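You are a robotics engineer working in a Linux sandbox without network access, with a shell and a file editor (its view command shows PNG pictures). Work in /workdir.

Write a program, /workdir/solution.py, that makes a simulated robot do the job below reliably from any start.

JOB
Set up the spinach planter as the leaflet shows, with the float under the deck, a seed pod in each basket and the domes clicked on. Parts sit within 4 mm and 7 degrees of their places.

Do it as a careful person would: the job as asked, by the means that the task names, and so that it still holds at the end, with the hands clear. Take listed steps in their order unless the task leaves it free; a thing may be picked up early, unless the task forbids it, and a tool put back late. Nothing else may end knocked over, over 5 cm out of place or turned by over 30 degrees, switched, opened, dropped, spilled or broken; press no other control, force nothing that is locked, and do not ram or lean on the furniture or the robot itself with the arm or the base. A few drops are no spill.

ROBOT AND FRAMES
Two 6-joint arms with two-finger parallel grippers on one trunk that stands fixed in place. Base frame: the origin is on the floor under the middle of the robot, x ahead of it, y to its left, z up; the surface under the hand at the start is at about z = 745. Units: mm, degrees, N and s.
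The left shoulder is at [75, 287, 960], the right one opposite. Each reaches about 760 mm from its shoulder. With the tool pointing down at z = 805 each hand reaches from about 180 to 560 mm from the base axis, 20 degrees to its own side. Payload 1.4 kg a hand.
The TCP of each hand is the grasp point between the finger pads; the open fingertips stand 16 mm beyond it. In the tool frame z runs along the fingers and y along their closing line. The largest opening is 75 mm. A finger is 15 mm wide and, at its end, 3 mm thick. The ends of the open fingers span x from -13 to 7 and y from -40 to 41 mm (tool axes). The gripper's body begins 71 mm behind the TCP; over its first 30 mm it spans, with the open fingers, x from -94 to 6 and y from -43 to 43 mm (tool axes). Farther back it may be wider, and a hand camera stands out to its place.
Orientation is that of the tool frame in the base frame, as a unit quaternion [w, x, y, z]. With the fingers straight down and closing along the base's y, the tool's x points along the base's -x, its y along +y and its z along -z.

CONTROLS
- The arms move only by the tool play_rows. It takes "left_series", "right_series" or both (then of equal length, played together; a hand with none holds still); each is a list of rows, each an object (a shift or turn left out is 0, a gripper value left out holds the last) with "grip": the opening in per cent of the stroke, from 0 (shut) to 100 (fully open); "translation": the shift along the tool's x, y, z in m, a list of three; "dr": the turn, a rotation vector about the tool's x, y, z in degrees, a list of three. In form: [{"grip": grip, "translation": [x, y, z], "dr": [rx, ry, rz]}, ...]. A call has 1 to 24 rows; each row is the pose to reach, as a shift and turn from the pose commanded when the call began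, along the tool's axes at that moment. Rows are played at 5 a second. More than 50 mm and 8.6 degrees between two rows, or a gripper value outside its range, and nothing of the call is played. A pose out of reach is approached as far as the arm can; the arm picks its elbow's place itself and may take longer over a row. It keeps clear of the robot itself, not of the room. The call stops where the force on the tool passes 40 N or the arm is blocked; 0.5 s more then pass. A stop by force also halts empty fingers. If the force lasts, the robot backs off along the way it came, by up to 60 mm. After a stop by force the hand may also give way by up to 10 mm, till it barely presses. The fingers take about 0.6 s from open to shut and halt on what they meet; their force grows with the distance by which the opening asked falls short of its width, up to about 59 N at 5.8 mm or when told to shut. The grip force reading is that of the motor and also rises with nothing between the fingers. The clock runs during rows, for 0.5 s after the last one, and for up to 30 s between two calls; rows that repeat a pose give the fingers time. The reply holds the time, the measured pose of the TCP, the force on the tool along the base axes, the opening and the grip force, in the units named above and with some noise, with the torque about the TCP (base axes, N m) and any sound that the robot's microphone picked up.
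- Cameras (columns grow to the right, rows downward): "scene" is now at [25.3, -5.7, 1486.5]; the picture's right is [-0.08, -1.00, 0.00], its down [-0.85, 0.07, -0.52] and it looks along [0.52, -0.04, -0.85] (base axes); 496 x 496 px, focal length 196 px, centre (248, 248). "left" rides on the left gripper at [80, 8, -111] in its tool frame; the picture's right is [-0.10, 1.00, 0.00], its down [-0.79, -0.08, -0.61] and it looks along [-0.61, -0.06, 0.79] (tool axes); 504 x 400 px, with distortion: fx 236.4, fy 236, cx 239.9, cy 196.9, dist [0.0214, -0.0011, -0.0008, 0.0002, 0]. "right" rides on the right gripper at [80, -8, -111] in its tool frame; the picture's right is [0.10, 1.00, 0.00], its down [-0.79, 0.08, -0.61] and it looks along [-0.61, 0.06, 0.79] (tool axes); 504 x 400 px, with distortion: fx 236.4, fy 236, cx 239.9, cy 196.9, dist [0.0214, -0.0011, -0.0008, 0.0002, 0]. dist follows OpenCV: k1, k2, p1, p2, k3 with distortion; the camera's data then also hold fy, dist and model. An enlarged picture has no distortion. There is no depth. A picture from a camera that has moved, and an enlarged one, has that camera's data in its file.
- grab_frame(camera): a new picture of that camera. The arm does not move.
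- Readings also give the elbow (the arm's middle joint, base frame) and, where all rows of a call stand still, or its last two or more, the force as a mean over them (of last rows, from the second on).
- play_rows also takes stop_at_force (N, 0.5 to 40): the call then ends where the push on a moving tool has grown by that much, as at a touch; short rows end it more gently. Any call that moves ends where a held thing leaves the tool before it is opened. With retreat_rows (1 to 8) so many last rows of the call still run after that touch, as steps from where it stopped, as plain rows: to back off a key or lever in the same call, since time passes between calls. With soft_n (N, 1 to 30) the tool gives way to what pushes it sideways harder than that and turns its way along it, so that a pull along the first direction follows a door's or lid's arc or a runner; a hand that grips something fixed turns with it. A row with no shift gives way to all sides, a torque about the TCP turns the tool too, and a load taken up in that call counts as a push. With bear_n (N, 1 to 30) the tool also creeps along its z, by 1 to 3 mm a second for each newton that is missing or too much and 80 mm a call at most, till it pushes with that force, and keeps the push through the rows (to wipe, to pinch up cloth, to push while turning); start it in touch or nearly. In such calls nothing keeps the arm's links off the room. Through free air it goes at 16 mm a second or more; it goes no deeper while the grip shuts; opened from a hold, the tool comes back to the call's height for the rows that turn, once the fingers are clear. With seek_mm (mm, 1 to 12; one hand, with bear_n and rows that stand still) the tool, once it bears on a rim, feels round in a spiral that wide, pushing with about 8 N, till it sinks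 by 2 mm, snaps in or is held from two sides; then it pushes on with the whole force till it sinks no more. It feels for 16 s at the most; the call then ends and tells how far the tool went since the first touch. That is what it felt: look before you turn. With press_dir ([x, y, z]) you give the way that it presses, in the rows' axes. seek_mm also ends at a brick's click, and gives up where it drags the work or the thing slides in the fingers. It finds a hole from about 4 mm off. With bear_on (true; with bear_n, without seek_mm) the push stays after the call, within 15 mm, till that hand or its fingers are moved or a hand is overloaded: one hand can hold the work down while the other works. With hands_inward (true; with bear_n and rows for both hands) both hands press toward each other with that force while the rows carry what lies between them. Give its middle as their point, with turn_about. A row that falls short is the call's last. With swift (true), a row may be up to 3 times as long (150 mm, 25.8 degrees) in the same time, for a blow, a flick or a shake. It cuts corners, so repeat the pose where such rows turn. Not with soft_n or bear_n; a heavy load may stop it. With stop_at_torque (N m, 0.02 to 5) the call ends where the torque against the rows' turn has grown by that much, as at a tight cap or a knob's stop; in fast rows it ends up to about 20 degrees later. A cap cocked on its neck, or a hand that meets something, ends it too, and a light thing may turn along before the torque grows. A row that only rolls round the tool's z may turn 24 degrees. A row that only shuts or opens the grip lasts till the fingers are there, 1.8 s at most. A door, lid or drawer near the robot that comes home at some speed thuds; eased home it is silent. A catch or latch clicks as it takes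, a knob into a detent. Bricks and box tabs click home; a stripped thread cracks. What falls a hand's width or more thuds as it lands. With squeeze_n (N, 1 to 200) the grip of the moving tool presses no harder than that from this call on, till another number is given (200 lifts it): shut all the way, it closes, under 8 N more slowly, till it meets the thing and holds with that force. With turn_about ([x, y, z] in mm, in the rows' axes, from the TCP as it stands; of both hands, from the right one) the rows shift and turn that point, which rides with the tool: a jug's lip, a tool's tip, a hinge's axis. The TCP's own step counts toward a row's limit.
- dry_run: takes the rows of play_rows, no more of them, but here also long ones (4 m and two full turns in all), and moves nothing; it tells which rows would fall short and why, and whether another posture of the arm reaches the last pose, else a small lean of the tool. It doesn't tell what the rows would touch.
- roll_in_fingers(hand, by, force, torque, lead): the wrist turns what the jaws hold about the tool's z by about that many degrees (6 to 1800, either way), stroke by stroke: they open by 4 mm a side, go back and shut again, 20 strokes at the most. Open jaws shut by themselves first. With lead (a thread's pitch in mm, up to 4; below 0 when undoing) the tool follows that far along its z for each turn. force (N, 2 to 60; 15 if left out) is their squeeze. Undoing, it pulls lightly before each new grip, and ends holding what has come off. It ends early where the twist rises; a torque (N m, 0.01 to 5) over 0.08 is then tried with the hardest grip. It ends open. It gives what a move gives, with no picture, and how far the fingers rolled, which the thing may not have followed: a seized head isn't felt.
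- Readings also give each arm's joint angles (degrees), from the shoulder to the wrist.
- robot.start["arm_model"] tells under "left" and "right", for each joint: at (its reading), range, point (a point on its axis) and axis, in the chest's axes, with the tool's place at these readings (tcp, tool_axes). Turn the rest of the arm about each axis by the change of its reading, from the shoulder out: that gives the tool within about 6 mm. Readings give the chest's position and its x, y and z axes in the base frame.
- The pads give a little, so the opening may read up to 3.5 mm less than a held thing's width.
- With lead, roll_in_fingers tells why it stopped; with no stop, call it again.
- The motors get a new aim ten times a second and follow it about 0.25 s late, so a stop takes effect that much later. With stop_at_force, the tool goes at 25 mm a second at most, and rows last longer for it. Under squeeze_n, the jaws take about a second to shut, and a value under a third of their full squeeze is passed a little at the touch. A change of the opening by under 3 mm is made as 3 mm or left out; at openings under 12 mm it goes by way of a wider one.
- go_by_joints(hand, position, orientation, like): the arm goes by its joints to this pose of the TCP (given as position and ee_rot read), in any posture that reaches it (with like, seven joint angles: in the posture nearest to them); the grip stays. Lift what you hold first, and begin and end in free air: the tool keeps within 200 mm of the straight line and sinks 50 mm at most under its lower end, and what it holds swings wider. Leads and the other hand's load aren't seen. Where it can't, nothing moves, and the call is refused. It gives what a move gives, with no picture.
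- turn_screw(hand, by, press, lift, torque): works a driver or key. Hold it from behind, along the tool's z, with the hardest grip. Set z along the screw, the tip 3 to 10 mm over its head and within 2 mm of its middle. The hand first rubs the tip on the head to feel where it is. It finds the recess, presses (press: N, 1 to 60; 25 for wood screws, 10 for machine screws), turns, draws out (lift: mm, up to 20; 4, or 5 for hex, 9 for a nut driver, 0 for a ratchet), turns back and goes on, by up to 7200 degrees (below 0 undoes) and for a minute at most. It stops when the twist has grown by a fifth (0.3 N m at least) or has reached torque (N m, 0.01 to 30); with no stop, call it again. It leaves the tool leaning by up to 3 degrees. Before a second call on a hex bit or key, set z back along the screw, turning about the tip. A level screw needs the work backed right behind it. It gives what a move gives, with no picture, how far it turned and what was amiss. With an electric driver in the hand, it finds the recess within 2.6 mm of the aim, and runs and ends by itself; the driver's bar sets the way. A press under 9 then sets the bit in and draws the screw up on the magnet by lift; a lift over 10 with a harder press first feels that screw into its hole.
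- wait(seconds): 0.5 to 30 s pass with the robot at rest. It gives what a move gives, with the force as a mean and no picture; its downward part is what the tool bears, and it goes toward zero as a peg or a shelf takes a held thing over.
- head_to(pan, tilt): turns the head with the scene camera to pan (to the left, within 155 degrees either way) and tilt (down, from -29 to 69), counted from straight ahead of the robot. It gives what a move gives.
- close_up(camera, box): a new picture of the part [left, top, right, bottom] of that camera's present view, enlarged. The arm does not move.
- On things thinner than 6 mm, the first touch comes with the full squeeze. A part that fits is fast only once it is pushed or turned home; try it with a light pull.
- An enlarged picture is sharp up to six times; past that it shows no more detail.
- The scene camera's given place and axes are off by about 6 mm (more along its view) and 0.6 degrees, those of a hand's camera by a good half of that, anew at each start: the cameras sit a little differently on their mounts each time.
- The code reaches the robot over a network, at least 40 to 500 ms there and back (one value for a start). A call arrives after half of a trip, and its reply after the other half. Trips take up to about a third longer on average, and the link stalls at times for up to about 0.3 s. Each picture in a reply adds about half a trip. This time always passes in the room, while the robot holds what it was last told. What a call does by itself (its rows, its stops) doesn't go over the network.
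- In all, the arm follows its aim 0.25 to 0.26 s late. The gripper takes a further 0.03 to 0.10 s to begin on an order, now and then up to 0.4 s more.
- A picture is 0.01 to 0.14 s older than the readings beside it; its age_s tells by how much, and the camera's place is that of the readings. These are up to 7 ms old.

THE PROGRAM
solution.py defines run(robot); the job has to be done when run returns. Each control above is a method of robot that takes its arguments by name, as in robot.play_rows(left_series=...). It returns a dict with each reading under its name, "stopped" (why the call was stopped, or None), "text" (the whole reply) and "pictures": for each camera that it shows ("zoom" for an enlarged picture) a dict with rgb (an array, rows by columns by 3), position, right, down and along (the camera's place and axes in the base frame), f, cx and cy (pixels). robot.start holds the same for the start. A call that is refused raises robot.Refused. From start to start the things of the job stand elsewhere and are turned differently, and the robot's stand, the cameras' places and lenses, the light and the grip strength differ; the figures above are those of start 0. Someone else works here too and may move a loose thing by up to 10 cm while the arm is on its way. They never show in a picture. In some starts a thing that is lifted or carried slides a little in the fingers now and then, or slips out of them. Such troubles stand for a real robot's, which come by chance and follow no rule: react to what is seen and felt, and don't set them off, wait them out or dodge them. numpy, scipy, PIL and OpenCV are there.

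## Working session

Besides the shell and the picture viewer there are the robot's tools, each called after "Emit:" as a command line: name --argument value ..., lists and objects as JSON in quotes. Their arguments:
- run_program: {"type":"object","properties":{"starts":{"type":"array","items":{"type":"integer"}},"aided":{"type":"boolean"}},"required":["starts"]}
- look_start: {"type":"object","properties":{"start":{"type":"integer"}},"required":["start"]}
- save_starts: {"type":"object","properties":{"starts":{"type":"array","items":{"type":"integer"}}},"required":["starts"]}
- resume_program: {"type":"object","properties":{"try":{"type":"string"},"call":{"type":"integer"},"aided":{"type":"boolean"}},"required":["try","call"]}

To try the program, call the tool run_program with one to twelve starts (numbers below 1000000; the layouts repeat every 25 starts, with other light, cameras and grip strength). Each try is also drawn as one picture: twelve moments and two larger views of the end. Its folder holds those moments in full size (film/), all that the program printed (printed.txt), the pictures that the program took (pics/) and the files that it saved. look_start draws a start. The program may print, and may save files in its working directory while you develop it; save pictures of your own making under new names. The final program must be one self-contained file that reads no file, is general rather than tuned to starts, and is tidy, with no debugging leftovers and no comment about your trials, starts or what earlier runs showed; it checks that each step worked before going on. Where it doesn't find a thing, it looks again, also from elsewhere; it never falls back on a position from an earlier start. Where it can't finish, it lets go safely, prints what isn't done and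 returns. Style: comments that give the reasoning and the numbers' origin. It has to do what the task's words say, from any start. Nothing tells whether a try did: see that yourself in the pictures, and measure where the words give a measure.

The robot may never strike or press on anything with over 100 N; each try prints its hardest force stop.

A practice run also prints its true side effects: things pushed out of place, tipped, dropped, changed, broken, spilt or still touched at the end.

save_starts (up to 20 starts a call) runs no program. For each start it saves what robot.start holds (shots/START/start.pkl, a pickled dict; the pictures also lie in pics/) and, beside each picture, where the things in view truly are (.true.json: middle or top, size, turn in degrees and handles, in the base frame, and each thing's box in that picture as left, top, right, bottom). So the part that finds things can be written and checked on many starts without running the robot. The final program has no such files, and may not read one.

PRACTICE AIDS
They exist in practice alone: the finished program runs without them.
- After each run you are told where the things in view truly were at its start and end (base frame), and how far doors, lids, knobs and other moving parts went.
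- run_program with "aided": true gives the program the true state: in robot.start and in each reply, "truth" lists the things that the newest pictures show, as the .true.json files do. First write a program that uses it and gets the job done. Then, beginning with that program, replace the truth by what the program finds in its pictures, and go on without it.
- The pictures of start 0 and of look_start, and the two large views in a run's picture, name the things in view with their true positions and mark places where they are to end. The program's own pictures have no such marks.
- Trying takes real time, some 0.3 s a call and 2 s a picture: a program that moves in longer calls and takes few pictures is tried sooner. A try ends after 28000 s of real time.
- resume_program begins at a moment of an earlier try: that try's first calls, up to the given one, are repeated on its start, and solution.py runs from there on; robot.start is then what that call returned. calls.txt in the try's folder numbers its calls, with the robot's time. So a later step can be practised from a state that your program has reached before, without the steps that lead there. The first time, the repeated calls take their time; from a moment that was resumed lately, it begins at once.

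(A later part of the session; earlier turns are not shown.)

```bash
cd /workdir && grep -n "def leverage" solution.py && n=$(grep -n "def leverage" solution.py | cut -d: -f1) && sed -n "$n,1440p" solution.py | head -c 29800
```

```text
1029:    def leverage(self, q, point):
    def leverage(self, q, point):
        """The shift (mm) and turn (degrees) of a point in the tool frame, per degree of each joint."""
        J = jacobian(self.hand, q)[0]
        return np.vstack([np.radians(J[:3] + np.cross(J[3:].T, forward(self.hand, q)[:3, :3] @ point).T), J[3:]])

    def bearing(self, q, push):
        """What the soft joints' aim needs on top, to carry the load or to push down with the fingertips."""
        point, weight = (self.held.middle, 9.81 * self.held.shape.mass) if self.held else (TIP, 0)
        return np.degrees(self.leverage(q, point)[2]) / 1000 * (weight - push) / STIFFNESS

    def follow(self, path, grip=None, push=0.0, rest=1, extra=0.0):
        """Bring the joints along a path, each aimed ahead of its motion by what friction costs it."""
        aims, at, way = [], self.angles, np.clip((self.aim - self.load - self.angles) / LEAD, -1, 1)
        for q, force in zip(path, np.broadcast_to(push, len(path))):
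            moving = abs(q - at) > 0.1
            way, at = np.where(moving, np.sign(q - at), way), np.where(moving, q, at)
            self.load = self.bearing(q, force)
            aims.append(at + way * (LEAD + extra * moving) + self.load)
        self.play(aims + aims[-1:] * rest, grip)

    def paced(self, corners, speed):
        """Rows along straight lines in joint space, easing in and out; speed in mm a row."""
        corners = np.array(corners)
        fine = np.vstack([np.linspace(a, b, 2 + int(abs(b - a).max() / 8)) for a, b in zip(corners, corners[1:])])
        tools = np.array([forward(self.hand, q)[:3, 3] for q in fine])
        # A row may turn by 8.6 degrees and shift by 50 mm, so a degree counts as 6 mm.
        steps = np.maximum(np.linalg.norm(np.diff(tools, axis=0), axis=1), 6 * abs(np.diff(fine, axis=0)).max(1))
        length = np.r_[0, np.cumsum(steps)]
        n = int(length[-1] / speed) + 2
        rate = np.minimum(1.0, np.minimum(np.arange(n) + 1, n - np.arange(n)) / 2)
        at = np.cumsum(rate) / rate.sum() * length[-1]
        return list(np.column_stack([np.interp(at, length, fine[:, j]) for j in range(6)]))

    def straight(self, A, B, speed):
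        """The joint path that takes the tool straight from A to B, slowing down at the end."""
        step = gap(A, B)
        n = int(max(norm(step[:3]), 3 * norm(step[3:])) / speed) + 1
        excess = 0.5 - min(self.slack(self.roughly(A)), 0)  # a joint may stand at the very end of its range
        return [self.solve(nudged(A, step * s), excess) for s in np.r_[np.arange(1, n), n - 0.4, n] / n]

    def glide(self, *poses, speed=12.0, **options):
        poses = (self.tool,) + poses
        self.follow(sum((self.straight(A, B, speed) for A, B in zip(poses, poses[1:])), []), **options)

    def back_off(self, mm):
        """Draw the hand back along its fingers, by so much or as far as the joints allow."""
        goals = [backed(self.tool, part) for part in np.linspace(mm, 0, 8)]
        self.glide(next((T for T in goals if self.slack(self.roughly(T)) > 1), goals[-1]))

    def settle(self, T, point, tolerance, tries=6):
        """Nudge joints till a point of the tool frame is where T has it, within six tolerances.

        A joint sticks till it jumps by a quarter of a degree, and lands to 0.17 degrees. So as few
        as will do are moved, and one that has stuck is aimed farther ahead the next time.
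        """
        extra = np.zeros(6)
        for _ in range(tries):
            miss = gap(self.tool @ pose(point), T @ pose(point)) / tolerance
            if norm(miss) < 1:
                return
            J, options, before = self.leverage(self.q, point) / tolerance[:, None], [], self.angles
            for joints in (list(c) for n in range(1, 7) for c in combinations(range(6), n)):
                step = np.zeros(6)
                step[joints] = np.linalg.solve(J[:, joints].T @ J[:, joints] + 0.05 * np.eye(len(joints)), J[:, joints].T @ miss)
                step = np.sign(step) * np.maximum(abs(step), 0.25)
                options.append((norm(miss - J @ step) ** 2 + (0.17 * norm(J[:, joints])) ** 2, step))
            step = min(options, key=lambda option: option[0])[1]
            self.follow([before + step], rest=0, extra=extra)
            extra = np.where((step != 0) & ((self.angles - before) * np.sign(step) < 0.08), extra + 0.15, 0.0)

    def grip(self, *openings, **options):
        """Move the fingers. The aims first go back to where the joints are, or these would creep meanwhile."""
        self.load = self.bearing(self.q, 0)
        self.play([self.q + self.load])
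        for _ in range(3):
            self.send([{"grip": float(np.clip(opening / 0.75, 0, 100))} for opening in openings], **options)
            openings, force = openings[-1:], self.reply[self.hand + "_gripper_force"]
            if abs(self.opening - openings[0]) < 2 or force > 0.5 * min(options.get("squeeze_n", 40), 40):
                return


# ---------------------------------------------------------------------------
# Finding things in pictures
# ---------------------------------------------------------------------------
WORK_LOW, WORK_HIGH = vec(130, -760), vec(800, 760)  # the part of the bench that the hands can reach


def corners(low, high):
    return box(*zip(low, high)).points


def level(T, z):
    return pose((T[0, 3], T[1, 3], z), turn(Z * heading(T[:3, 0])))


def disc(diameter):
    return cv2.getStructuringElement(cv2.MORPH_ELLIPSE, (2 * int(diameter / 2) + 1,) * 2)


def top_view(view, T, low, high, mm):
    """The picture as if seen square on to the x-y plane of T; rows run along x, columns along y."""
    x, y = np.meshgrid(np.arange(low[0], high[0], mm), np.arange(low[1], high[1], mm), indexing="ij")
    return view.colours(view.project(apply(T, np.stack([x, y, 0 * x], -1))))


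def find_long_part(view, shape, height, feet, yaws):
    """The best fit of a long, level part anywhere on the bench, by the edges of its face at `height`.

    feet lists the levels on which it may stand. The search compares the directions of edges, as
    their strength changes with the light.
    """
    mm, found = 2.0, []
    rows = shape.outline(vec(0, 0, 2000))
    rows = rows[abs(rows[:, 2] - height) < 6]
    shown = copy(view)
    shown.smooth = np.pad(1 - np.float32(view.silhouette(view.blockers))[1:-1, 1:-1], 1)[..., None].repeat(3, -1)
    for foot in feet:
        image, known = (top_view(v, pose((foot + height) * Z), WORK_LOW, WORK_HIGH, mm) for v in (view, shown))
        layers = []
        for tone in np.unique(rows[:, 9:12], axis=0):
            slope = np.dstack(np.gradient(cv2.GaussianBlur(logs(image) @ tone, (0, 0), 1.2)))
            layers.append((rows[(rows[:, 9:12] == tone).all(1)],
                           np.float32(known[..., :1] * slope / np.hypot(np.linalg.norm(slope, axis=-1, keepdims=True), 0.05))))
        for yaw in yaws:
            R, score = turn(Z * yaw), 0
            half = (abs(rows[:, :3] @ R.T).max(0)[:2] / mm).astype(int) + 2
            for some, layer in layers:
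                mask = np.zeros((*2 * half + 1, 2), np.float32)
                np.add.at(mask, tuple((np.round(some[:, :3] @ R[:2].T / mm).astype(int) + half).T), -some[:, 6:9] @ R[:2].T)
                score = score + cv2.matchTemplate(layer, mask, cv2.TM_CCORR)
            best = np.unravel_index(score.argmax(), score.shape)
            found.append((score.max(), pose(np.r_[WORK_LOW + (best + half) * mm, foot], R)))
    found.sort(key=lambda f: -f[0])
    fits = [Fit(view, shape, T, spread((20, 20, 8), (tilt, tilt, 4)), reaches=(8, 6, 4, 2.5, 2))
            for _, T in found[:4] for tilt in (0.6, 8)]
    return max(fits, key=lambda f: f.count * (1 + f.weakest))


def find_fallen_bar(view, T):
    """The best fit of the light bar where it has fallen over, either way, within 120 mm of T."""
    shifts, found = np.array([(x, y, 0) for x in range(-120, 121, 3) for y in range(-120, 121, 8)], float), []
    for way in (0, 180):
        starts = [level(T, BOARD_Z) @ pose(R=turn(Z * (way + yaw))) @ BAR.fallen for yaw in range(-30, 31, 2)]
        scores = np.array([scan(view, BAR, start, shifts) for start in starts])
        i, k = np.unravel_index(scores.argmax(), scores.shape)
        found.append(Fit(view, BAR, shifted(starts[i], shifts[k]), spread((10, 10, 1), (0.3, 2, 3)), reaches=(8, 6, 4, 2.5, 2)))
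    return max(found, key=lambda f: f.support + f.weakest)


def find_holder(view, spots, holes):
    """The best fit of the holder, with posts in these holes, within 100 mm along x and 50 along y of some poses."""
    kit, found = Group([(HOLDER, np.eye(4))] + [(POST, T) for T in holes]), []
    shifts = np.array([(x, y, 0) for x in range(-102, 103, 3) for y in range(-51, 52, 3)], float)
    for T in spots:
        score = scan(view, kit, T, shifts)
        found.append(Fit(view, kit, shifted(T, shifts[score.argmax()]), spread((5, 5, 1), (0.3, 0.3, 3))))
    return max(found, key=lambda f: f.count)


class Board:
    """The board under the tank, whose edges show as thin dark lines, and the bench round it.

    It is sought square to a guessed pose; `plainness` tells how well its side edges show so.
    """

    def __init__(self, views, guess):
        low, high, across, along = vec(-290, -520), vec(160, 520), 0, 0
        for view in views:
            grey = logs(top_view(view, guess, low, high, 1.0)).mean(-1)
            dark = cv2.GaussianBlur(grey, (0, 0), 3.0) - grey
            across = np.maximum(across, np.median(dark[150:430], 0))
            along = np.maximum(along, np.percentile(np.diff(grey[:, 160:880], axis=0), 25, axis=1))
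        width = int(2 * BOARD_HALF[1])
        both = across[:-width] + across[width:]
        # The front edge is the last step up from the shaded front face before the tank's own.
        x, y = low + BOARD_HALF + (100 + along[100:150].argmax(), both.argmax())
        self.pose, self.plainness = guess @ pose((x, y, 0)), both.max()
        self.solids = [box((0, 2000), (-2000, 2000), (0, BENCH_Z)),
                       box(*zip(-BOARD_HALF, BOARD_HALF), (-20, 0)).at(self.pose)]

    def inside(self, points):
        """How far points lie within the board's outline."""
        return (BOARD_HALF - abs(apply(inv(self.pose), points)[..., :2])).min(-1)

    def rests(self, shape, R, view, pixel):
        """The poses of a part with axes R and its middle at a pixel: on the board, on the bench, or
        tipped over the edge between. The edge is known to about 4 mm. Each comes with its tilt's doubt."""
        high, low = (standing(shape, R, view, pixel, z) for z in (BOARD_Z, BENCH_Z))
        skin = apply(low, shape.skin)
        foot, middle = skin[skin[:, 2] < BENCH_Z + 4], apply(standing(shape, R, view, pixel, BENCH_Z + 5), shape.middle)
        poses = [(high, 1.0)] * bool(self.inside(apply(high, shape.middle)) > -4)
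        poses += [(low, 1.0)] * bool(self.inside(skin[skin[:, 2] < BOARD_Z]).max() < 4)
        local = apply(inv(self.pose), middle)[:2]
        k = (BOARD_HALF - abs(local)).argmin()
        outward = self.pose[:3, k] * np.sign(local[k])
        span = np.ptp(foot @ outward)
        if span > 30 and -span / 2 - 4 < self.inside(middle) < 4:
            tip = turn(np.cross(Z, outward) * np.degrees(np.arcsin((BOARD_Z - BENCH_Z) / (0.88 * span))))
            poses.append((standing(shape, tip @ R, view, pixel, BENCH_Z), 4.0))
        return poses or [(low, 3.0)]


def standing(shape, R, view, pixel, ground):
    """The pose of a round part with axes R that touches the ground and has its middle at a pixel."""
    height = -((shape.skin - shape.middle) @ R[2]).min()
    return pose(view.on_plane(pixel, ground + height) - R @ shape.middle, R)


def find_rim(view, T):
    """A dome looks much the same either way up, but for its bright rim when that faces the eye.

    Returns T moved to where such a ring shows, and how plainly it does (-1 to 1; 0 if it faces away).
    """
    if angle(view.eye - T[:3, 3], -T[:3, 2]) > 68:
        return T, 0.0
    shifts = np.array(list(product(np.arange(-8, 8.1, 0.7), np.arange(-8, 8.1, 0.7), [0])))
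    inside, on, outside = (logs(view.colours(view.project(apply(T, circle((0, 0, 0), r, ANY)[:, :3]) + shifts[:, None]))) @ RIM
                           for r in (18.8, 21.2, 23.6))
    ridge = np.tanh((on - np.maximum(inside, outside)) / 0.05).mean(1)
    return shifted(T, shifts[ridge.argmax()] * (ridge.max() > 0.2)), float(ridge.max())


def by_its_rim(view, T):
    """A dome's pose refitted to its rim, if that shows; it may be tipped any way over something."""
    def merit(fit):  # a ring is the same either way up, but the dome has to touch the ground
        return fit.count - fit.surprise / 2 - max(abs(lowest(fit.pose) - (BENCH_Z + BOARD_Z) / 2) - 9, 0)

    def lowest(T):
        return apply(T, DOME.skin)[:, 2].min()

    axes = [turn(Z * yaw) @ turn(Y * tilt) for tilt in (10, 20, 30, 150, 165) for yaw in range(0, 360, 45)]
    starts = [T] + [standing(DOME, R, view, view.project(apply(T, DOME.middle)), lowest(T)) for R in axes]
    fit = max((Fit(view, Rim(), start, spread(5, 8), reaches=(12, 8, 5, 3, 2, 2)) for start in starts), key=merit)
    if fit.support < 0.66 or merit(fit) < 25:
        return T
    # The ring's size says less about its distance than the ground does.
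    ray = unit(fit.pose[:3, 3] - view.eye)
    return shifted(fit.pose, ray * np.clip((lowest(T) - lowest(fit.pose)) / ray[2], -4, 4) / 2)


def by_its_cap(view, thing):
    """A standing post refitted to its top, in a list that is empty if that does not show."""
    if thing.shape is not POST:
        return []
    start = slide(view, Cap(), thing.pose, 8 * view.scale(apply(thing.pose, POST.height * Z)), 1.0)[0]
    fit = Fit(view, Cap(), thing.pose, spread((3, 3, 1), 0.4), start, (4, 3, 2, 2))
    return [Thing(POST, fit.pose)] * (fit.support > 0.55 and fit.count > 10)


# How each round part can come to rest: the angles of its axis from the vertical.
POSTURES = {BASKET: (0, 180, 75), POD: (0, 180, 84), DOME: (0, 180, 90), FLOAT: (0, 99), POST: (0, 90)}


class Search:
    """The loose round parts that a view shows on the wood.

    Each pixel's colour, compared with the wood round it, speaks for or against each kind of part.
    Silhouettes in every posture are matched to that; the best are then fitted to the edges.
    """

    def __init__(self, view, board, known, least_red=0.18):
        self.view, self.board = view, board
        pixels = np.stack(np.meshgrid(np.arange(view.size[0]), np.arange(view.size[1])), -1)
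        self.ground = view.on_plane(pixels, BOARD_Z)
        down = view.ray(pixels)[..., 2] < -0.2
        self.mm = view.scale(view.on_plane(view.size * (0.5, 0.4), BOARD_Z + 20))  # pixels per mm
        covered = cv2.dilate(view.silhouette(known + view.fingers), disc(5 * self.mm)) > 0
        rgb = logs(view.smooth)
        features = np.stack([rgb[..., 1], rgb[..., 0] - rgb[..., 1], rgb[..., 1] - rgb[..., 2]], -1)
        wood = down & ~covered & (features[..., 1] > least_red) & (features[..., 2] > 0.08)
        self.usual = np.median(features[wood], 0) if wood.any() else vec(4.7, 0.35, 0.4)
        off = features - self.usual
        wood &= (abs(off[..., 1]) < 0.17) & ((off[..., 0] > -0.2) | (off[..., 2] > -0.1))
        weight = wood.astype(np.float32) + 1e-3
        blur = (int(70 * self.mm) | 1,) * 2
        local = cv2.blur(np.float32(off * wood[..., None]), blur) / cv2.blur(weight, blur)[..., None]
        bright, red, yellow = np.moveaxis(off - local, -1, 0)
        # Against the wood, in log units: pods and baskets are 0.3 to 0.9 darker and 0.25 less yellow
        # (shadows keep their yellow), domes and white are 0.25 less red, the float's rod 0.7 more.
        dark = np.minimum((-yellow - 0.09) / 0.08, (-bright - 0.12) / 0.15)
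        pale = np.minimum((-red - 0.13) / 0.06, (bright + 0.35) / 0.15)
        rod, white = (red - 0.25) / 0.12, np.minimum(pale, bright / 0.1 + 0.5)
        # The evidence for each of a shape's solids; blobs in the last one start the search.
        self.evidence = {BASKET: [dark, dark], POD: [np.minimum(dark, (red + 0.26) / 0.05)], DOME: [pale], POST: [pale],
                         FLOAT: [np.maximum(white, -0.4), rod]}
        self.evidence = {shape: np.float32(np.clip(e, -1, 1)) for shape, e in self.evidence.items()}
        self.other = ~wood & ~covered & down
        # The bench ends 60 mm before the board, and the floor beyond it is dark too.
        # The float's tall rod may show before something that is known; nothing else is so red.
        self.open = np.ones_like(covered)
        self.close(covered & (rod < 0.5) | ~down | (self.ground[..., 0] < board.pose[0, 3] - BOARD_HALF[0] - 50))

    def close(self, pixels):
        """Leave out pixels that are hidden or explained; they count a little against any part."""
        self.open &= ~pixels
        for layers in self.evidence.values():
            layers[:, pixels] = -0.2

    def all(self, shapes):
        """Every part in view as (shape, pose, quality), the plainest first."""
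        found = []
        for kinds, size in (((FLOAT,), 3), ((BASKET, POD), 15), ((DOME,), 24), ((POST,), 8)):
            if set(kinds) & set(shapes):
                seeds = cv2.blur(self.evidence[kinds[0]][-1], (int(size * self.mm) | 1,) * 2)
                seeds *= ((self.ground[..., :2] > WORK_LOW) & (self.ground[..., :2] < WORK_HIGH)).all(-1)
                for _ in range(14):
                    _, top, _, seed = cv2.minMaxLoc(seeds * self.open)
                    if top < 0.45:
                        break
                    best = self.explain(kinds, vec(*seed))
                    cv2.circle(seeds, seed, int(20 * self.mm), 0, -1)
                    if best and best[2] > 0.5:
                        found.append(best)
                        self.close(cv2.dilate(self.view.silhouette(placed(*best[:2])), disc(3 * self.mm)) > 0)
        return found

    def explain(self, shapes, seed):
        """The shape, pose and quality that best account for the blob at this pixel."""
        matches = []
        for shape in shapes:
            for tilt in POSTURES[shape]:
                yaws = range(0, 360, 12 if shape.height < 90 else 6) if tilt % 180 else (0,)
                tried = [self.match(shape, turn(Z * yaw) @ turn(Y * tilt), seed) for yaw in yaws]
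                tried.sort(key=lambda m: -m[0])
                matches += tried[:1] + [m for m in tried if m[2][:, 2] @ tried[0][2][:, 2] < 0][:1]
        most = max(m[0] for m in matches)
        fits = [self.refine(shape, *rest) for gain, shape, R, pixel in matches if gain > max(0.55 * most, 0)
                for rest in self.board.rests(shape, R, self.view, pixel)]
        return max(fits, key=lambda f: f[2], default=None)

    def match(self, shape, R, seed):
        """How much evidence a silhouette can cover near the seed, and the pixel of its middle then."""
        T = standing(shape, R, self.view, seed, (BOARD_Z + BENCH_Z) / 2)
        pixels = self.view.project(apply(T, shape.skin[::5]))
        corner = np.floor(pixels.min(0)) - 3
        size = np.minimum(np.ceil(pixels.max(0)) + 4 - corner, 400)
        masks = np.float32(self.masks(shape, T, size, corner))
        reach = int(min(0.75 * shape.height * self.view.scale(apply(T, shape.middle)), 150))
        gain = sum(cv2.matchTemplate(self.cut(evidence, corner - reach, size + 2 * reach), mask, cv2.TM_CCORR)
                   for evidence, mask in zip(self.evidence[shape], masks))
        # The silhouette has to cover the seed.
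        covers = self.cut(masks.sum(0)[::-1, ::-1], corner + size - 1 - seed - reach, gain.shape[::-1], 0.0)
        _, top, _, at = cv2.minMaxLoc(np.where(covers > 0, gain, -1e9))
        return top, shape, R, seed + at - reach

    def masks(self, shape, T, *window):
        """The pixels of each of a shape's solids; the nearer one counts where they overlap."""
        masks = [self.view.silhouette([solid], *window) for solid in placed(shape, T)]
        front = masks[-1 if (self.view.eye - T[:3, 3]) @ T[:3, 2] > 0 else 0]
        return [mask > 0 if mask is front else mask > front for mask in masks]

    def cut(self, image, corner, size, outside=-0.2):
        """A window of an image; what lies outside the picture counts a little against."""
        move = np.float32([[1, 0, -corner[0]], [0, 1, -corner[1]]])
        return cv2.warpAffine(image, move, tuple(int(v) for v in size), flags=cv2.INTER_NEAREST, borderValue=outside)

    def refine(self, shape, T, tilt):
        """Fit the edges, with the part resting on the ground; the quality is 1 for a perfect match."""
        view = self.view
        T, ridge = find_rim(view, T) if shape is DOME else (T, 0)
        pivot, tilt = pose(apply(T, shape.middle), turn(Z * heading(T[:3, 2]))), tilt + 5 * (ridge > 0.2)
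        fit = Fit(view, shape, T, spread_about(pivot, T, (8, 8, 1 + tilt / 3), (tilt, tilt, 12)), reaches=(6, 4, 3, 2))
        T = fit.pose
        masks = self.masks(shape, T)
        mask = np.uint8(sum(masks))
        rim = (cv2.dilate(mask, disc(8 * self.mm)) > cv2.dilate(mask, disc(2 * self.mm))) & self.open
        inside = (mask > 0) & self.open
        if inside.sum() < 0.5 * mask.sum() or not rim.any() or not view.within(view.project(apply(T, shape.middle)), 12 * self.mm + 4):
            return shape, T, 0.0
        layers = self.evidence[shape]
        agreement = (sum(e[m & inside].sum() for e, m in zip(layers, masks)) / inside.sum() + 1) / 2
        agreement -= (layers[:, rim].max(0) > 0).mean()
        # Most parts stand upright. A float that stands looks much like one that lies and points away.
        usual = (0.1 if shape is FLOAT else 0.04) * (T[2, 2] > 0.9) - 0.04 * (shape is DOME and abs(T[2, 2]) < 0.5)
        return shape, T, float(fit.support + agreement) / 2 + usual + 0.3 * ridge - 0.005 * min(fit.surprise, 20)

    def clutter(self, parts):
        """Solids for what stands off the board and is wider than any part, such as the leaflet.

        A sheen on the wood may pass for that too, so a solid begins behind any of the parts that it would enclose.
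        """
        other = self.other & self.open & (self.board.inside(self.ground) < -10)
        other = cv2.morphologyEx(np.uint8(other), cv2.MORPH_CLOSE, disc(7 * self.mm))
        wide = cv2.dilate(cv2.erode(other, disc(78 * self.mm)), disc(110 * self.mm)) & other
        count, labels = cv2.connectedComponents(wide)
        solids = []
        dark = np.uint8(self.evidence[BASKET][0] > 0)
        beside = cv2.dilate(cv2.erode(dark, disc(17 * self.mm)), disc(40 * self.mm)) > 0  # a basket or pod, with its shadow
        for patch in (labels == i for i in range(1, count)):
            points = np.minimum(self.view.on_plane(np.argwhere(patch & ~beside)[:, ::-1], BENCH_Z)[:, :2], WORK_HIGH + 400)
            for x, y, _ in (part.middle for part in parts):
                if len(points) and cv2.pointPolygonTest(cv2.convexHull(np.float32(points)), (x, y), False) > 0:
                    points = points[points[:, 0] > x + 50]
            if len(points) > (60 * self.mm) ** 2 and dark[patch].mean() < 0.5:
                outline = cv2.approxPolyDP(cv2.convexHull(np.float32(points)), 2, True)[:, 0]
                # A patch that stretches far away from the camera is something upright.
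                top = 350 if np.ptp(points[:, 0]) > 260 else 40
                solids.append(Solid([(x, y, BENCH_Z + z) for x, y in outline for z in (0, top)]))
        return solids


class Head:
    """The scene camera. It stays put, and the tank fixes its true pose."""

    def __init__(self, robot):
        self.robot, self.correction = robot, np.eye(4)
        robot.head_to(pan=0, tilt=58)
        robot.wait(seconds=0.5)
        self.whole = View(robot.grab_frame(camera="scene")["pictures"]["scene"])

    def look(self, points, margin=4):
        view = take(self.robot, "scene", self.whole, points, margin)
```

```bash
cd /workdir && sed -n "1441,1880p" solution.py | head -c 29900
```

```text
        view.pose = self.correction @ view.given
        return view

    def anchor(self, seen, truth):
        self.correction = truth @ inv(seen) @ self.correction
        self.whole.pose = self.correction @ self.whole.given


def shift_of_ends(A, B):
    """How far the ends of the planter would move from one pose to another."""
    return float(np.linalg.norm(apply(A, BAR.ends) - apply(B, BAR.ends), axis=1).max())


class Scene:
    """What stands where: the tank with what is fitted in it, and the parts that wait."""

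    def __init__(self, robot):
        self.head = head = Head(robot)
        self.wanted = [FLOAT, DECK] + 4 * [BASKET, POD, DOME] + 2 * [POST] + [BAR]
        self.fitted = []  # the parts in the planter, with poses in the tank's frame
        self.loose = []   # the parts that wait
        self.left = []    # the solids of a part that was just let go, till the next look
        fit = find_long_part(head.look(corners((250, -380, BOARD_Z), (650, 330, 830))), TANK, TANK_HEIGHT, [BOARD_Z], range(-12, 13, 3))
        if fit.support < 0.6:
            fit = find_long_part(head.look(None), TANK, TANK_HEIGHT, [BOARD_Z], range(-45, 46, 3))
        view = head.look(apply(fit.pose, corners((-50, -185, 0), (240, 185, 70))))
        fit = Fit(view, TANK, level(fit.pose, BOARD_Z), spread((20, 20, 8), (0.6, 0.6, 4)), fit.pose)
        if fit.support < 0.6:
            raise Trouble("the tank is not in sight")
        self.tank = level(fit.pose, BOARD_Z)
        head.anchor(fit.pose, self.tank)
        view.pose = head.correction @ view.given
        self.last_seen = {}
        for shape, foot in ((DECK, BOARD_Z + 10), (BAR, BOARD_Z)):  # the deck comes on two 10 mm blocks
            view.blockers = self.assembly()
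            self.last_seen[shape] = level(find_long_part(view, shape, shape.height, [foot], range(-9, 10, 3)).pose, foot)
        views = self.wide_views()
        self.board, self.clutter = Board(views, self.tank @ pose(90 * X)), []  # the tank comes at the board's front
        self.tank_then = self.tank  # where it stood when the board was last found
        spots = [self.board.pose @ pose((x, y, 0)) for x in (-100, 100) for y in range(-400, 401, 100)]
        self.holder = Thing(HOLDER, level(find_holder(views[2], spots, HOLDER.holes).pose, BOARD_Z))
        self.list_long_parts(view, views[2])
        known = self.solids()
        self.list_round_parts(views)
        # The leaflet is 0.24 less red than the wood, whatever the camera's cast; a sheen takes off up to 0.18.
        least_red = min(max(Search(wide, self.board, []).usual[1] for wide in views) - 0.18, 0.18)
        for wide in views:
            self.clutter += Search(wide, self.board, known + self.clutter, least_red).clutter(self.loose)
        self.list_round_parts(views)

    def assembly(self, tank=TANK.solids):
        return [solid.at(self.tank) for solid in sum((thing.solids for thing in self.fitted), tank)]

    def solids(self, without=(), tank=TANK.solids):
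        return sum((thing.solids for thing in self.loose + [self.holder] if thing not in without), self.assembly(tank))

    def before(self, thing):
        """The solids that may hide a loose part: the board too, if the part is down on the bench."""
        return self.solids(without=[thing]) + self.board.solids[1:] * bool(thing.points[:, 2].min() < BOARD_Z - 8)

    def room(self, without=(), more=(), clutter_back=0):
        clutter = [solid.at(pose(clutter_back * X)) for solid in self.clutter]
        return Room(self.board.solids + TRUNK + clutter + self.left + self.solids(without, TANK.walls) + list(more))

    def in_holder(self, thing):
        return thing.shape is POST and Room(self.holder.solids).gaps(balls_at(thing.pose, POST.balls))[0] < -3

    def planter(self):
        """The tank and its deck as one shape, which the other parts in it hide here and there."""
        members = [(TANK, np.eye(4))] + [(thing.shape, thing.pose) for thing in self.fitted if thing.shape is DECK]
        return Group(members, [solid for thing in self.fitted if thing.shape is not DECK for solid in thing.solids])

    def wide_views(self):
        return [self.head.look(corners((180, low, BENCH_Z), (720, low + 560, 800))) for low in (180, -280, -740)]

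    def tank_view(self, more=np.zeros((0, 3))):
        tall = any(thing.shape is POST for thing in self.fitted) or DOME not in self.wanted
        return self.head.look(np.vstack([apply(self.tank, corners((-50, -185, 0), (50, 185, 250 if tall else 120))), more]))

    # -- the long parts ------------------------------------------------------
    def trace_up(self, view, shape, height, T, feet):
        """The pose of a long part that stood at T: there still, or wherever it has got to; None if not in sight.

        feet lists the levels on which it may stand; with more than one, it may also lie askew.
        """
        fit = Fit(view, shape, T, spread((3, 3, 0.2), (0.05, 0.05, 1)))
        if fit.weakest > 0.35:
            return fit.pose
        wide = self.head.look(np.vstack([at[:3, 3] + corners((-170, -300, 0), (170, 300, 60)) for at in (T, self.tank)]))
        wide.blockers = view.blockers
        anew = find_long_part(wide, shape, height, feet, heading(T[:3, 0]) + np.arange(-36, 37, 3)).pose
        fit = self.closer(shape, height, anew, np.eye(4), feet, view.blockers)
        if shape is BAR and fit.weakest < 0.7:
            anew = find_fallen_bar(wide, T).pose @ inv(BAR.fallen)
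            fit = max(fit, self.closer(BAR, height, anew, BAR.fallen, feet, view.blockers), key=lambda f: f.support + f.weakest)
        return fit.pose if fit.support > 0.6 else None

    def closer(self, shape, height, T, posture, feet, blockers):
        """The best fit of a long part in an enlarged picture, near T @ posture."""
        view = self.head.look(apply(T, corners((-50, -190, 0), (50, 190, height))), 8)
        view.blockers, ray, reaches = blockers, unit(T[:3, 3] - view.eye), (8, 6, 4, 2.5, 2)
        # One picture tells little about distance: so each level is tried, on the same line of sight.
        starts = [level(shifted(T, ray * (z - T[2, 3]) / ray[2]), z) @ posture for z in feet]
        fits = [Fit(view, shape, start, spread((5, 5, 0.2), (0.05, 0.05, 2)), reaches=reaches) for start in starts]
        fit, free = max(fits, key=lambda f: f.weakest), Fit(view, shape, T @ posture, spread(8, (3, 8, 3)), reaches=reaches)
        fit = free if len(feet) > 1 and free.weakest > fit.weakest + 0.1 else fit
        return fit

    def find_tank(self, view):
        """Bring the tank's pose up to date, as it is loose; returns how far it has moved."""
        T = self.trace_up(view, self.planter(), TANK_HEIGHT, self.tank, [BOARD_Z])
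        if T is None:
            raise Trouble("the tank is not in sight")
        moved = shift_of_ends(self.tank, T)
        # A view that an arm partly hides is good to about half a millimetre only.
        if moved > 1 or not view.blockers:
            self.tank = level(T, BOARD_Z)
        return moved

    def find_board(self, views):
        """If the tank has moved, the board may have gone with it, and all that stands on it."""
        if shift_of_ends(self.tank_then, self.tank) > 5:
            old, along = self.board.pose, self.tank @ inv(self.tank_then)
            self.board = max((Board(views, guess) for guess in (old, along @ old)), key=lambda board: board.plainness)
            self.tank_then, along = self.tank, self.board.pose @ inv(old)
            if shift_of_ends(old, self.board.pose) > 4:
                self.holder = Thing(HOLDER, along @ self.holder.pose)
                self.last_seen = {shape: along @ T for shape, T in self.last_seen.items()}

    def list_long_parts(self, view, side_view):
        self.loose = []
        for shape in (DECK, BAR):
            if shape in self.wanted:
                view.blockers = self.solids() if shape is BAR else []
                feet = [BENCH_Z, BOARD_Z] + [BOARD_Z + 10, BOARD_Z + TANK_HEIGHT] * (shape is DECK)
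                T = self.trace_up(view, shape, shape.height, self.last_seen[shape], feet)
                if T is not None:
                    self.last_seen[shape] = T
                    self.loose.append(Thing(shape, T))
        posts = self.posts_in(side_view, self.holder.pose)
        if len(posts) < self.wanted.count(POST):  # perhaps the holder has been moved
            view = self.head.look(apply(self.holder.pose, corners((-130, -170, 0), (130, 170, 200))))
            spots = [self.holder.pose @ pose((0, y, 0), turn(Z * yaw)) for y in (-100, 0, 100) for yaw in (-12, 0, 12)]
            fits = [find_holder(view, spots, holes) for holes in [HOLDER.holes] + [[hole] for hole in HOLDER.holes]]
            T = level(max(fits, key=lambda f: f.count * f.support).pose, BOARD_Z)
            if len(self.posts_in(view, T)) > len(posts):
                self.holder, posts = Thing(HOLDER, T), self.posts_in(view, T)
        self.loose += posts

    def posts_in(self, view, holder):
        """The posts mirror the wood, so few of their edges show. But an empty hole is nearly black:
        1.3 darker than the block in log units, where a post's foot is 0.4 darker."""
        view.blockers, posts = self.solids(without=[self.holder]) + placed(HOLDER, holder), []
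        for T in holder @ HOLDER.holes:
            hole, block = (np.median(logs(view.colours(view.project(apply(T, circle(40 * Z, r, ANY)[:, :3]))))[:, 0])
                           for r in (3, 14))
            fit = Fit(view, POST, T, spread((1, 1, 0.2), 1), reaches=(4, 3, 2))
            if fit.support > 0.4 and hole - block > -0.75:
                posts.append(Thing(POST, T))
        return posts

    # -- the round parts -----------------------------------------------------
    def sought(self):
        """The kinds of round part that may lie about."""
        missing = self.wanted.count(POST) > sum(thing.shape is POST for thing in self.loose)
        return [shape for shape in (FLOAT, BASKET, POD, DOME) if shape in self.wanted] + [POST] * missing

    def search(self, view, sought=None, everywhere=False):
        """The round parts that a view shows on the wood, each with its quality."""
        tall = [thing for thing in self.loose if thing.shape in (DECK, BAR, POST) and thing is not sought]
        view.blockers = self.solids(without=[thing for thing in self.loose if thing not in tall])
        search = Search(view, self.board, view.blockers + ([] if everywhere else self.clutter))
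        return [(Thing(shape, T), quality) for shape, T, quality in search.all(self.sought() + ([sought.shape] if sought else []))]

    def list_round_parts(self, views):
        for thing, quality in sorted(sum((self.search(view) for view in views), []), key=lambda f: -f[1]):
            if quality > 0.63 and all(norm(thing.middle - other.middle) > 22 for other in self.loose):
                self.loose.append(thing)

    def merge(self, thing):
        """Take in a part as a hand camera saw it, in place of what was listed there."""
        self.loose = [other for other in self.loose if norm(thing.middle - other.middle) > 22] + [thing]
        self.clutter = [solid for solid in self.clutter if Room([solid]).gaps(np.r_[thing.middle, 0][None]) > 0]

    # -- checking ------------------------------------------------------------
    def mouth(self, view, seat):
        """The log colour of a basket's mouth against the green of the deck before it, and how much
        brighter than that its middle is."""
        def colours(xs, ys, z):
            return logs(view.colours(view.project(apply(self.tank, vec(*seat.pose[:2, 3], z) + list(product(xs, ys, [0]))))))

        top, deck = POD_Z + POD.height, np.median(colours((-26, -23, -20), (-28, -24, 24, 28), LEDGE_Z + DECK_THICKNESS)[:, 1])
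        ring = np.median(colours((-7, -4, 4, 7), (-7, -4, 4, 7), top), 0)
        return ring - deck, colours(range(-4, 5), range(-4, 5), top)[:, 1].max() - ring[1]

    def refit(self, view, thing):
        """The fit of a part that sits level in the planter, near its pose in the tank's frame."""
        others = [solid for other in self.fitted if other is not thing for solid in other.solids]
        view.blockers = [solid.at(self.tank) for solid in TANK.walls + others]
        tilt = 0.05 if thing.shape in (DECK, BAR) else 1
        return Fit(view, thing.shape, self.tank @ thing.pose, spread((2, 2, 0.3), (tilt, tilt, 1)), reaches=(5, 3, 2, 2))

    def seated(self, view, seat):
        """The part as it sits in its seat, in the tank's frame; None if the picture does not show it there."""
        shape, T = seat.shape, self.tank @ seat.pose
        if shape in (POD, DOME):
            # Their edges are faint here, but colours tell. The mouth's red is -1.4 if it is empty and -0.4
            # with a pod, whose seed is 0.7 brighter; its blue is -0.75 then, and 0.1 under a dome.
            (red, _, blue), seed = self.mouth(view, seat)
            there = blue > -0.35 if shape is DOME else red > -0.85 and blue < -0.35 and seed > 0.35
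            return Thing(shape, seat.pose) if there else None
        fit = self.refit(view, Thing(shape, seat.pose))
        # What has caught on a rim stands 8 mm or more too high there, and so appears 4 mm farther off.
        aside = np.linalg.norm((apply(fit.pose, shape.ends) - apply(T, shape.ends))[:, :2], axis=1).max()
        # An empty seat shows up to 0.4 of a round part's edges; a long one that is askew keeps most of its own.
        shows = fit.support > 0.7 and fit.weakest > 0.25 if shape in (DECK, BAR) else fit.support > 0.55
        return Thing(shape, inv(self.tank) @ fit.pose) if shows and aside < (2.5 if shape is DECK else 3.8) else None

    def check(self, seat=None):
        """Look at the planter, the arms being out of sight; returns the part that sits in the seat, if one does."""
        view, self.left = self.tank_view(), []
        self.find_tank(view)
        # Baskets have 2 mm of play in the deck, and a dome has to meet its basket where that is now.
        for i, thing in enumerate(self.fitted):
            if seat and seat.shape is DOME and thing.shape is BASKET and abs(thing.pose[1, 3] - seat.pose[1, 3]) < 20:
                fit = self.refit(view, thing)
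                if fit.support > 0.75:
                    self.fitted[i] = Thing(BASKET, level(inv(self.tank) @ fit.pose, BASKET_Z))
        return seat and self.seated(view, seat)

    def accept(self, thing):
        self.fitted.append(thing)
        self.wanted.remove(thing.shape)

    def survey(self):
        """List the parts that wait, the arms being out of sight."""
        views = self.wide_views()
        self.find_board(views)
        self.list_long_parts(views[1], views[2])
        self.list_round_parts(views)


# ---------------------------------------------------------------------------
# Choosing grasps and routes
# ---------------------------------------------------------------------------
STANDOFF = 70.0  # from this far back the hand camera sees a part past the fingers
HOVER = 18.0     # how far above its first gate a part comes in
RANDOM = np.random.default_rng(0)
# The room that the robot keeps free round its mast, the beam that bears the arms, and their feet, by dry_run.
TRUNK = [box((-150, 90), (-90, 90), (0, 1600)), box((-150, 168), (-460, 460), (0, 858))] \
    + [cone([(68, 0), (68, 1020)]).at(pose(BASE[hand] * (1, 1, 0))) for hand in HANDS]

# A place in the planter: its pose in the tank's frame, the poses above it at which the part is
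# lined up on its way in, by how much it may be off sideways there, and from how high it may be let go.
# A tight one also has the height of the rim on which the part can catch.
Seat = namedtuple("Seat", "shape pose gates play drops rim", defaults=[None])
Stance = namedtuple("Stance", "cost tool opening")
NOWHERE = Stance(np.inf, None, None)


@lru_cache
def grasps_of(shape):
    """The grasps at which only the pads touch the part, on the way in as well."""
    room = Room(shape.solids)
    return [g for g in shape.grasps if all(room.gaps(balls_at(backed(g.pose, back), hand_balls(g.width + more))).min() > 0.5
                                           for back, more in ((0, 3), (15, 10), (35, 10)))] + shape.grasps_within


def alike(A, B):
    """Whether two grasps are much the same."""
    return norm(apply(A, PAD) - apply(B, PAD)) < 6 and angle(A[:3, 2], B[:3, 2]) < 15


class Stances:
    """Where an arm can have its tool to hold a part at pose T: by grasp, and by the part's symmetries.

    Reach is worked out for all at once and gives a lower bound of the cost; room only when asked.
    `ways` lists (height above T, play of each open finger, cost), the best first. The hand also
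    has to reach `rise` mm higher, and `back` mm back along its fingers.
    """

    def __init__(self, arm, shape, T, grasps, room, rise, ways, back=STANDOFF):
        self.arm, self.grasps, self.room, self.ways, self.known = arm, grasps, room, ways, {}
        poses = np.array([pose(R=turn(Z * spin)) for spin in shape.spins])
        self.tools = tools = T @ poses @ np.array([g.pose for g in grasps])[:, None]
        q = arm.roughly(np.array([tools, backed(tools, back), shifted(tools, rise * Z)]))
        lean, tilt = np.arccos(np.clip(-tools[..., 2, 2], -1, 1)), abs(tools[..., 2, 1])
        way = np.nan_to_num(abs(q[1] - arm.q).max(-1))
        self.bounds = arm.strain(q).max(0) + 1.5 * lean + 3 * tilt + way / 150

    def best(self, i):
        if i not in self.known:
            best = NOWHERE
            for k in np.argsort(self.bounds[i]):
                if self.bounds[i, k] >= best.cost:
                    break
                for height, play, cost in self.ways:
                    tool, opening = shifted(self.tools[i, k], height * Z), min(round(self.grasps[i].width + 2 * play), 75)
                    cost += self.bounds[i, k]
                    if cost < best.cost:
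                        best = min(best, Stance(cost + self.crowding(tool, opening, self.grasps[i].width), tool, opening),
                                   key=lambda stance: stance.cost)
            self.known[i] = best
        return self.known[i]

    def crowding(self, tool, opening, width):
        """A cost for what comes near the hand, open or shut, and near its way there."""
        balls = [self.arm.balls(self.arm.roughly(tool), opening, False), balls_at(tool, hand_balls(round(width)))]
        gaps = self.room.gaps(np.vstack(balls))
        if gaps.min() < 1.5:
            return np.inf
        way = self.room.gaps(np.vstack([balls_at(backed(tool, back), hand_balls(opening)) for back in (15, 35, STANDOFF)]))
        gaps = np.minimum(gaps, way - 1)
        return np.inf if gaps.min() < 1.5 else float((np.maximum(9 - gaps, 0) ** 2).sum() / 20)


def rise_of(thing, room):
    """How far a part has to be lifted to come clear of all that is round it."""
    balls = balls_at(thing.pose, thing.shape.balls)
    return next((up for up in (20, 35, 50, 65) if room.gaps(balls + (0, 0, up, 0)).min() > 8), 80)


def picking(arm, thing, grasps, room):
    ways = (0, 10, 0), (0, 7, 0.7), (0, 4.5, 2)
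    return Stances(arm, thing.shape, thing.pose, grasps, room, rise_of(thing, room), ways)


def placing(arm, seat, tank, grasps, room, back=STANDOFF):
    ways = [(drop, play, drop / 5 + cost) for drop in seat.drops for play, cost in ((8, 0), (4, 1))]
    rise = seat.gates[0][2, 3] - seat.pose[2, 3] + HOVER
    return Stances(arm, seat.shape, tank @ seat.pose, grasps, room, rise, ways, back)


def best_grasp(pick, place, limit=np.inf):
    """The cheapest grasp that suits both ends, as (cost, index), if there is one under the limit."""
    own = np.array([g.cost for g in pick.grasps])
    bounds, best = own + pick.bounds.min(1) + place.bounds.min(1), (limit, None)
    for i in np.argsort(bounds):
        if bounds[i] >= best[0]:
            break
        cost = own[i] + place.best(i).cost
        if cost + pick.bounds[i].min() < best[0] and cost + pick.best(i).cost < best[0]:
            best = (cost + pick.best(i).cost, i)
    return best


def apart(a, b):
    """The distance between two sets of balls."""
    return float((cdist(a[:, :3], b[:, :3]) - a[:, 3:] - b[:, 3]).min())


def second_grasps(first, place):
    """How the other hand can take a part from grasp `first` and seat it: (cost, grasp), the best first."""
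    giver = np.vstack([balls_at(backed(first.pose, back), hand_balls(round(first.width + more)))
                       for back, more in ((0, 0), (0, 14), (25, 14))])
    own, found = np.array([g.cost for g in place.grasps]), []
    for i in np.argsort(own + place.bounds.min(1))[:40]:
        grasp = place.grasps[i]
        for spin in range(0, 360, 15) if np.isfinite(place.best(i).cost) else ():
            T = pose(R=turn(Z * spin)) @ grasp.pose
            free = min(apart(giver, balls_at(backed(T, back), hand_balls(grasp.width + more)))
                       for back, more in ((0, 0), (0, 18), (25, 18)))
            if free > 3:
                found.append((own[i] + place.best(i).cost + max(12 - free, 0) / 2, grasp._replace(pose=T)))
    return sorted(found, key=lambda f: f[0])


def meeting(giver, taker, grasps, room, spot):
    """The tool poses near a spot at which one hand can take what the other holds, by one of these grasps."""
    axes = np.array([turn(Z * yaw) @ turn(Y * -lean) @ tool_axes(roll) for yaw, lean, roll in
                     product(range(-120, 121, 15), range(30, 121, 15), range(-180, 180, 20))])
    offsets = np.array(list(product((-60, 0), (-60, 0, 60), (0, 50))))
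    gives = np.tile(np.eye(4), (len(offsets), len(axes), 1, 1))
    gives[..., :3, :3], gives[..., :3, 3] = axes, spot + offsets[:, None]
    costs = giver.strain(giver.roughly(np.array([gives, backed(gives, 50)]))).max(0) + np.linalg.norm(offsets, axis=1)[:, None] / 60
    gives, costs, best = gives[np.isfinite(costs)], costs[np.isfinite(costs)], (np.inf,)
    costs = costs + abs(giver.roughly(gives)[:, 3:]).max(1) / 60
    for own, grasp in grasps[:12]:
        takes = gives @ giver.held.pose @ grasp.pose
        q = taker.roughly(np.array([takes, backed(takes, STANDOFF)]))
        total = own + costs + taker.strain(q).max(0) + np.nan_to_num(abs(q[0, :, 3:]).max(1)) / 60
        for k in np.argsort(total)[:60]:
            if total[k] >= best[0]:
                break
            a = np.vstack([giver.balls(giver.roughly(backed(gives[k], back)), 75) for back in (0, 50)])
            b = taker.balls(q[0, k], 75)
            if room.gaps(np.vstack([a, b])).min() > 25 and apart(giver.link_balls(giver.roughly(gives[k])), b) > 20 \
                    and apart(taker.link_balls(q[0, k]), a) > 20:
                best = total[k], gives[k], grasp
    if len(best) == 1:
        raise BadGrip(f"no place for the hands to pass the {giver.held.shape.name}")
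    return best[1:]


def route(arm, goal, opening, room, margin):
    """Corners in joint space from where the arm is to `goal`, `margin` mm clear of the room if it can.

    The ways are straight, have either end raised and drawn in, or make a random detour; the shortest is
    tried first. Less clearance counts as extra length, and so does the height at which a part is carried.
    """
    def gap_at(q):
        return room.gaps(arm.balls(q, opening)).min()

    def raised(q):
        T = forward(arm.hand, q)
        inward = unit((BASE[arm.hand] - T[:3, 3]) * (1, 1, 0))
        moves = ((30, 0), (60, 0), (100, 0), (70, 15), (120, 40), (180, 90), (20, 90), (80, 170), (220, 170))
        found = inverse(arm.hand, np.array([shifted(T, up * Z + back * inward) for up, back in moves]))
        return [q] + [np.clip(f, low + 3, high - 3) for f in found if not np.isnan(f).any()]

    def clear(corners, margin):
        path = arm.paced(corners, 15)
        need = np.minimum(ends[0] + 2 * np.arange(len(path)), ends[1] + 2 * np.arange(len(path))[::-1]) - 2
        order = np.argsort(np.arange(len(path)) % 5, kind="stable")  # coarse first, to fail early
        return all(gap_at(path[i]) >= min(need[i], margin) for i in order)

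    def near(q):
        return np.clip(q + RANDOM.normal((0, -10, 5, 0, 0, 0), (10, 12, 15, 20, 20, 20)), low + 5, high - 5)

    start, (low, high) = arm.angles, arm.limits
    ends = gap_at(start), gap_at(goal)
    # Where an end is in a tight spot, the freest postures near it are tried as well.
    firsts, lasts = (raised(q) + sorted((near(q) for _ in range(40 * (free < 5))), key=gap_at)[-4:]
                     for q, free in zip((start, goal), ends))
    ways = [[start, a, b, goal] for a in firsts for b in lasts]
    ways += [[start, a, near((a + b) / 2), b, goal] for _, a, b, _ in RANDOM.choice(ways, 150)]
    lengths = [abs(np.diff(way, axis=0)).sum(0) @ vec(3, 3, 2, 1, 1, 0.3) + 100 * len(way)
               + (arm.held and 1.5 * max(forward(arm.hand, q)[2, 3] for q in way[1:-1]) or 0) for way in ways]
    choices = [(length + extra, share, way) for length, way in zip(lengths, ways)
               for share, extra in ((1, 0), (0.6, 150), (0.25, 2000))]
    for _, share, way in sorted(choices, key=lambda choice: choice[0]):
        if clear(way, share * margin):
            return way
    raise Trouble(f"no clear route for the {arm.hand} arm")


# ---------------------------------------------------------------------------
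# The job
# ---------------------------------------------------------------------------
ATTEMPTS = 24
```

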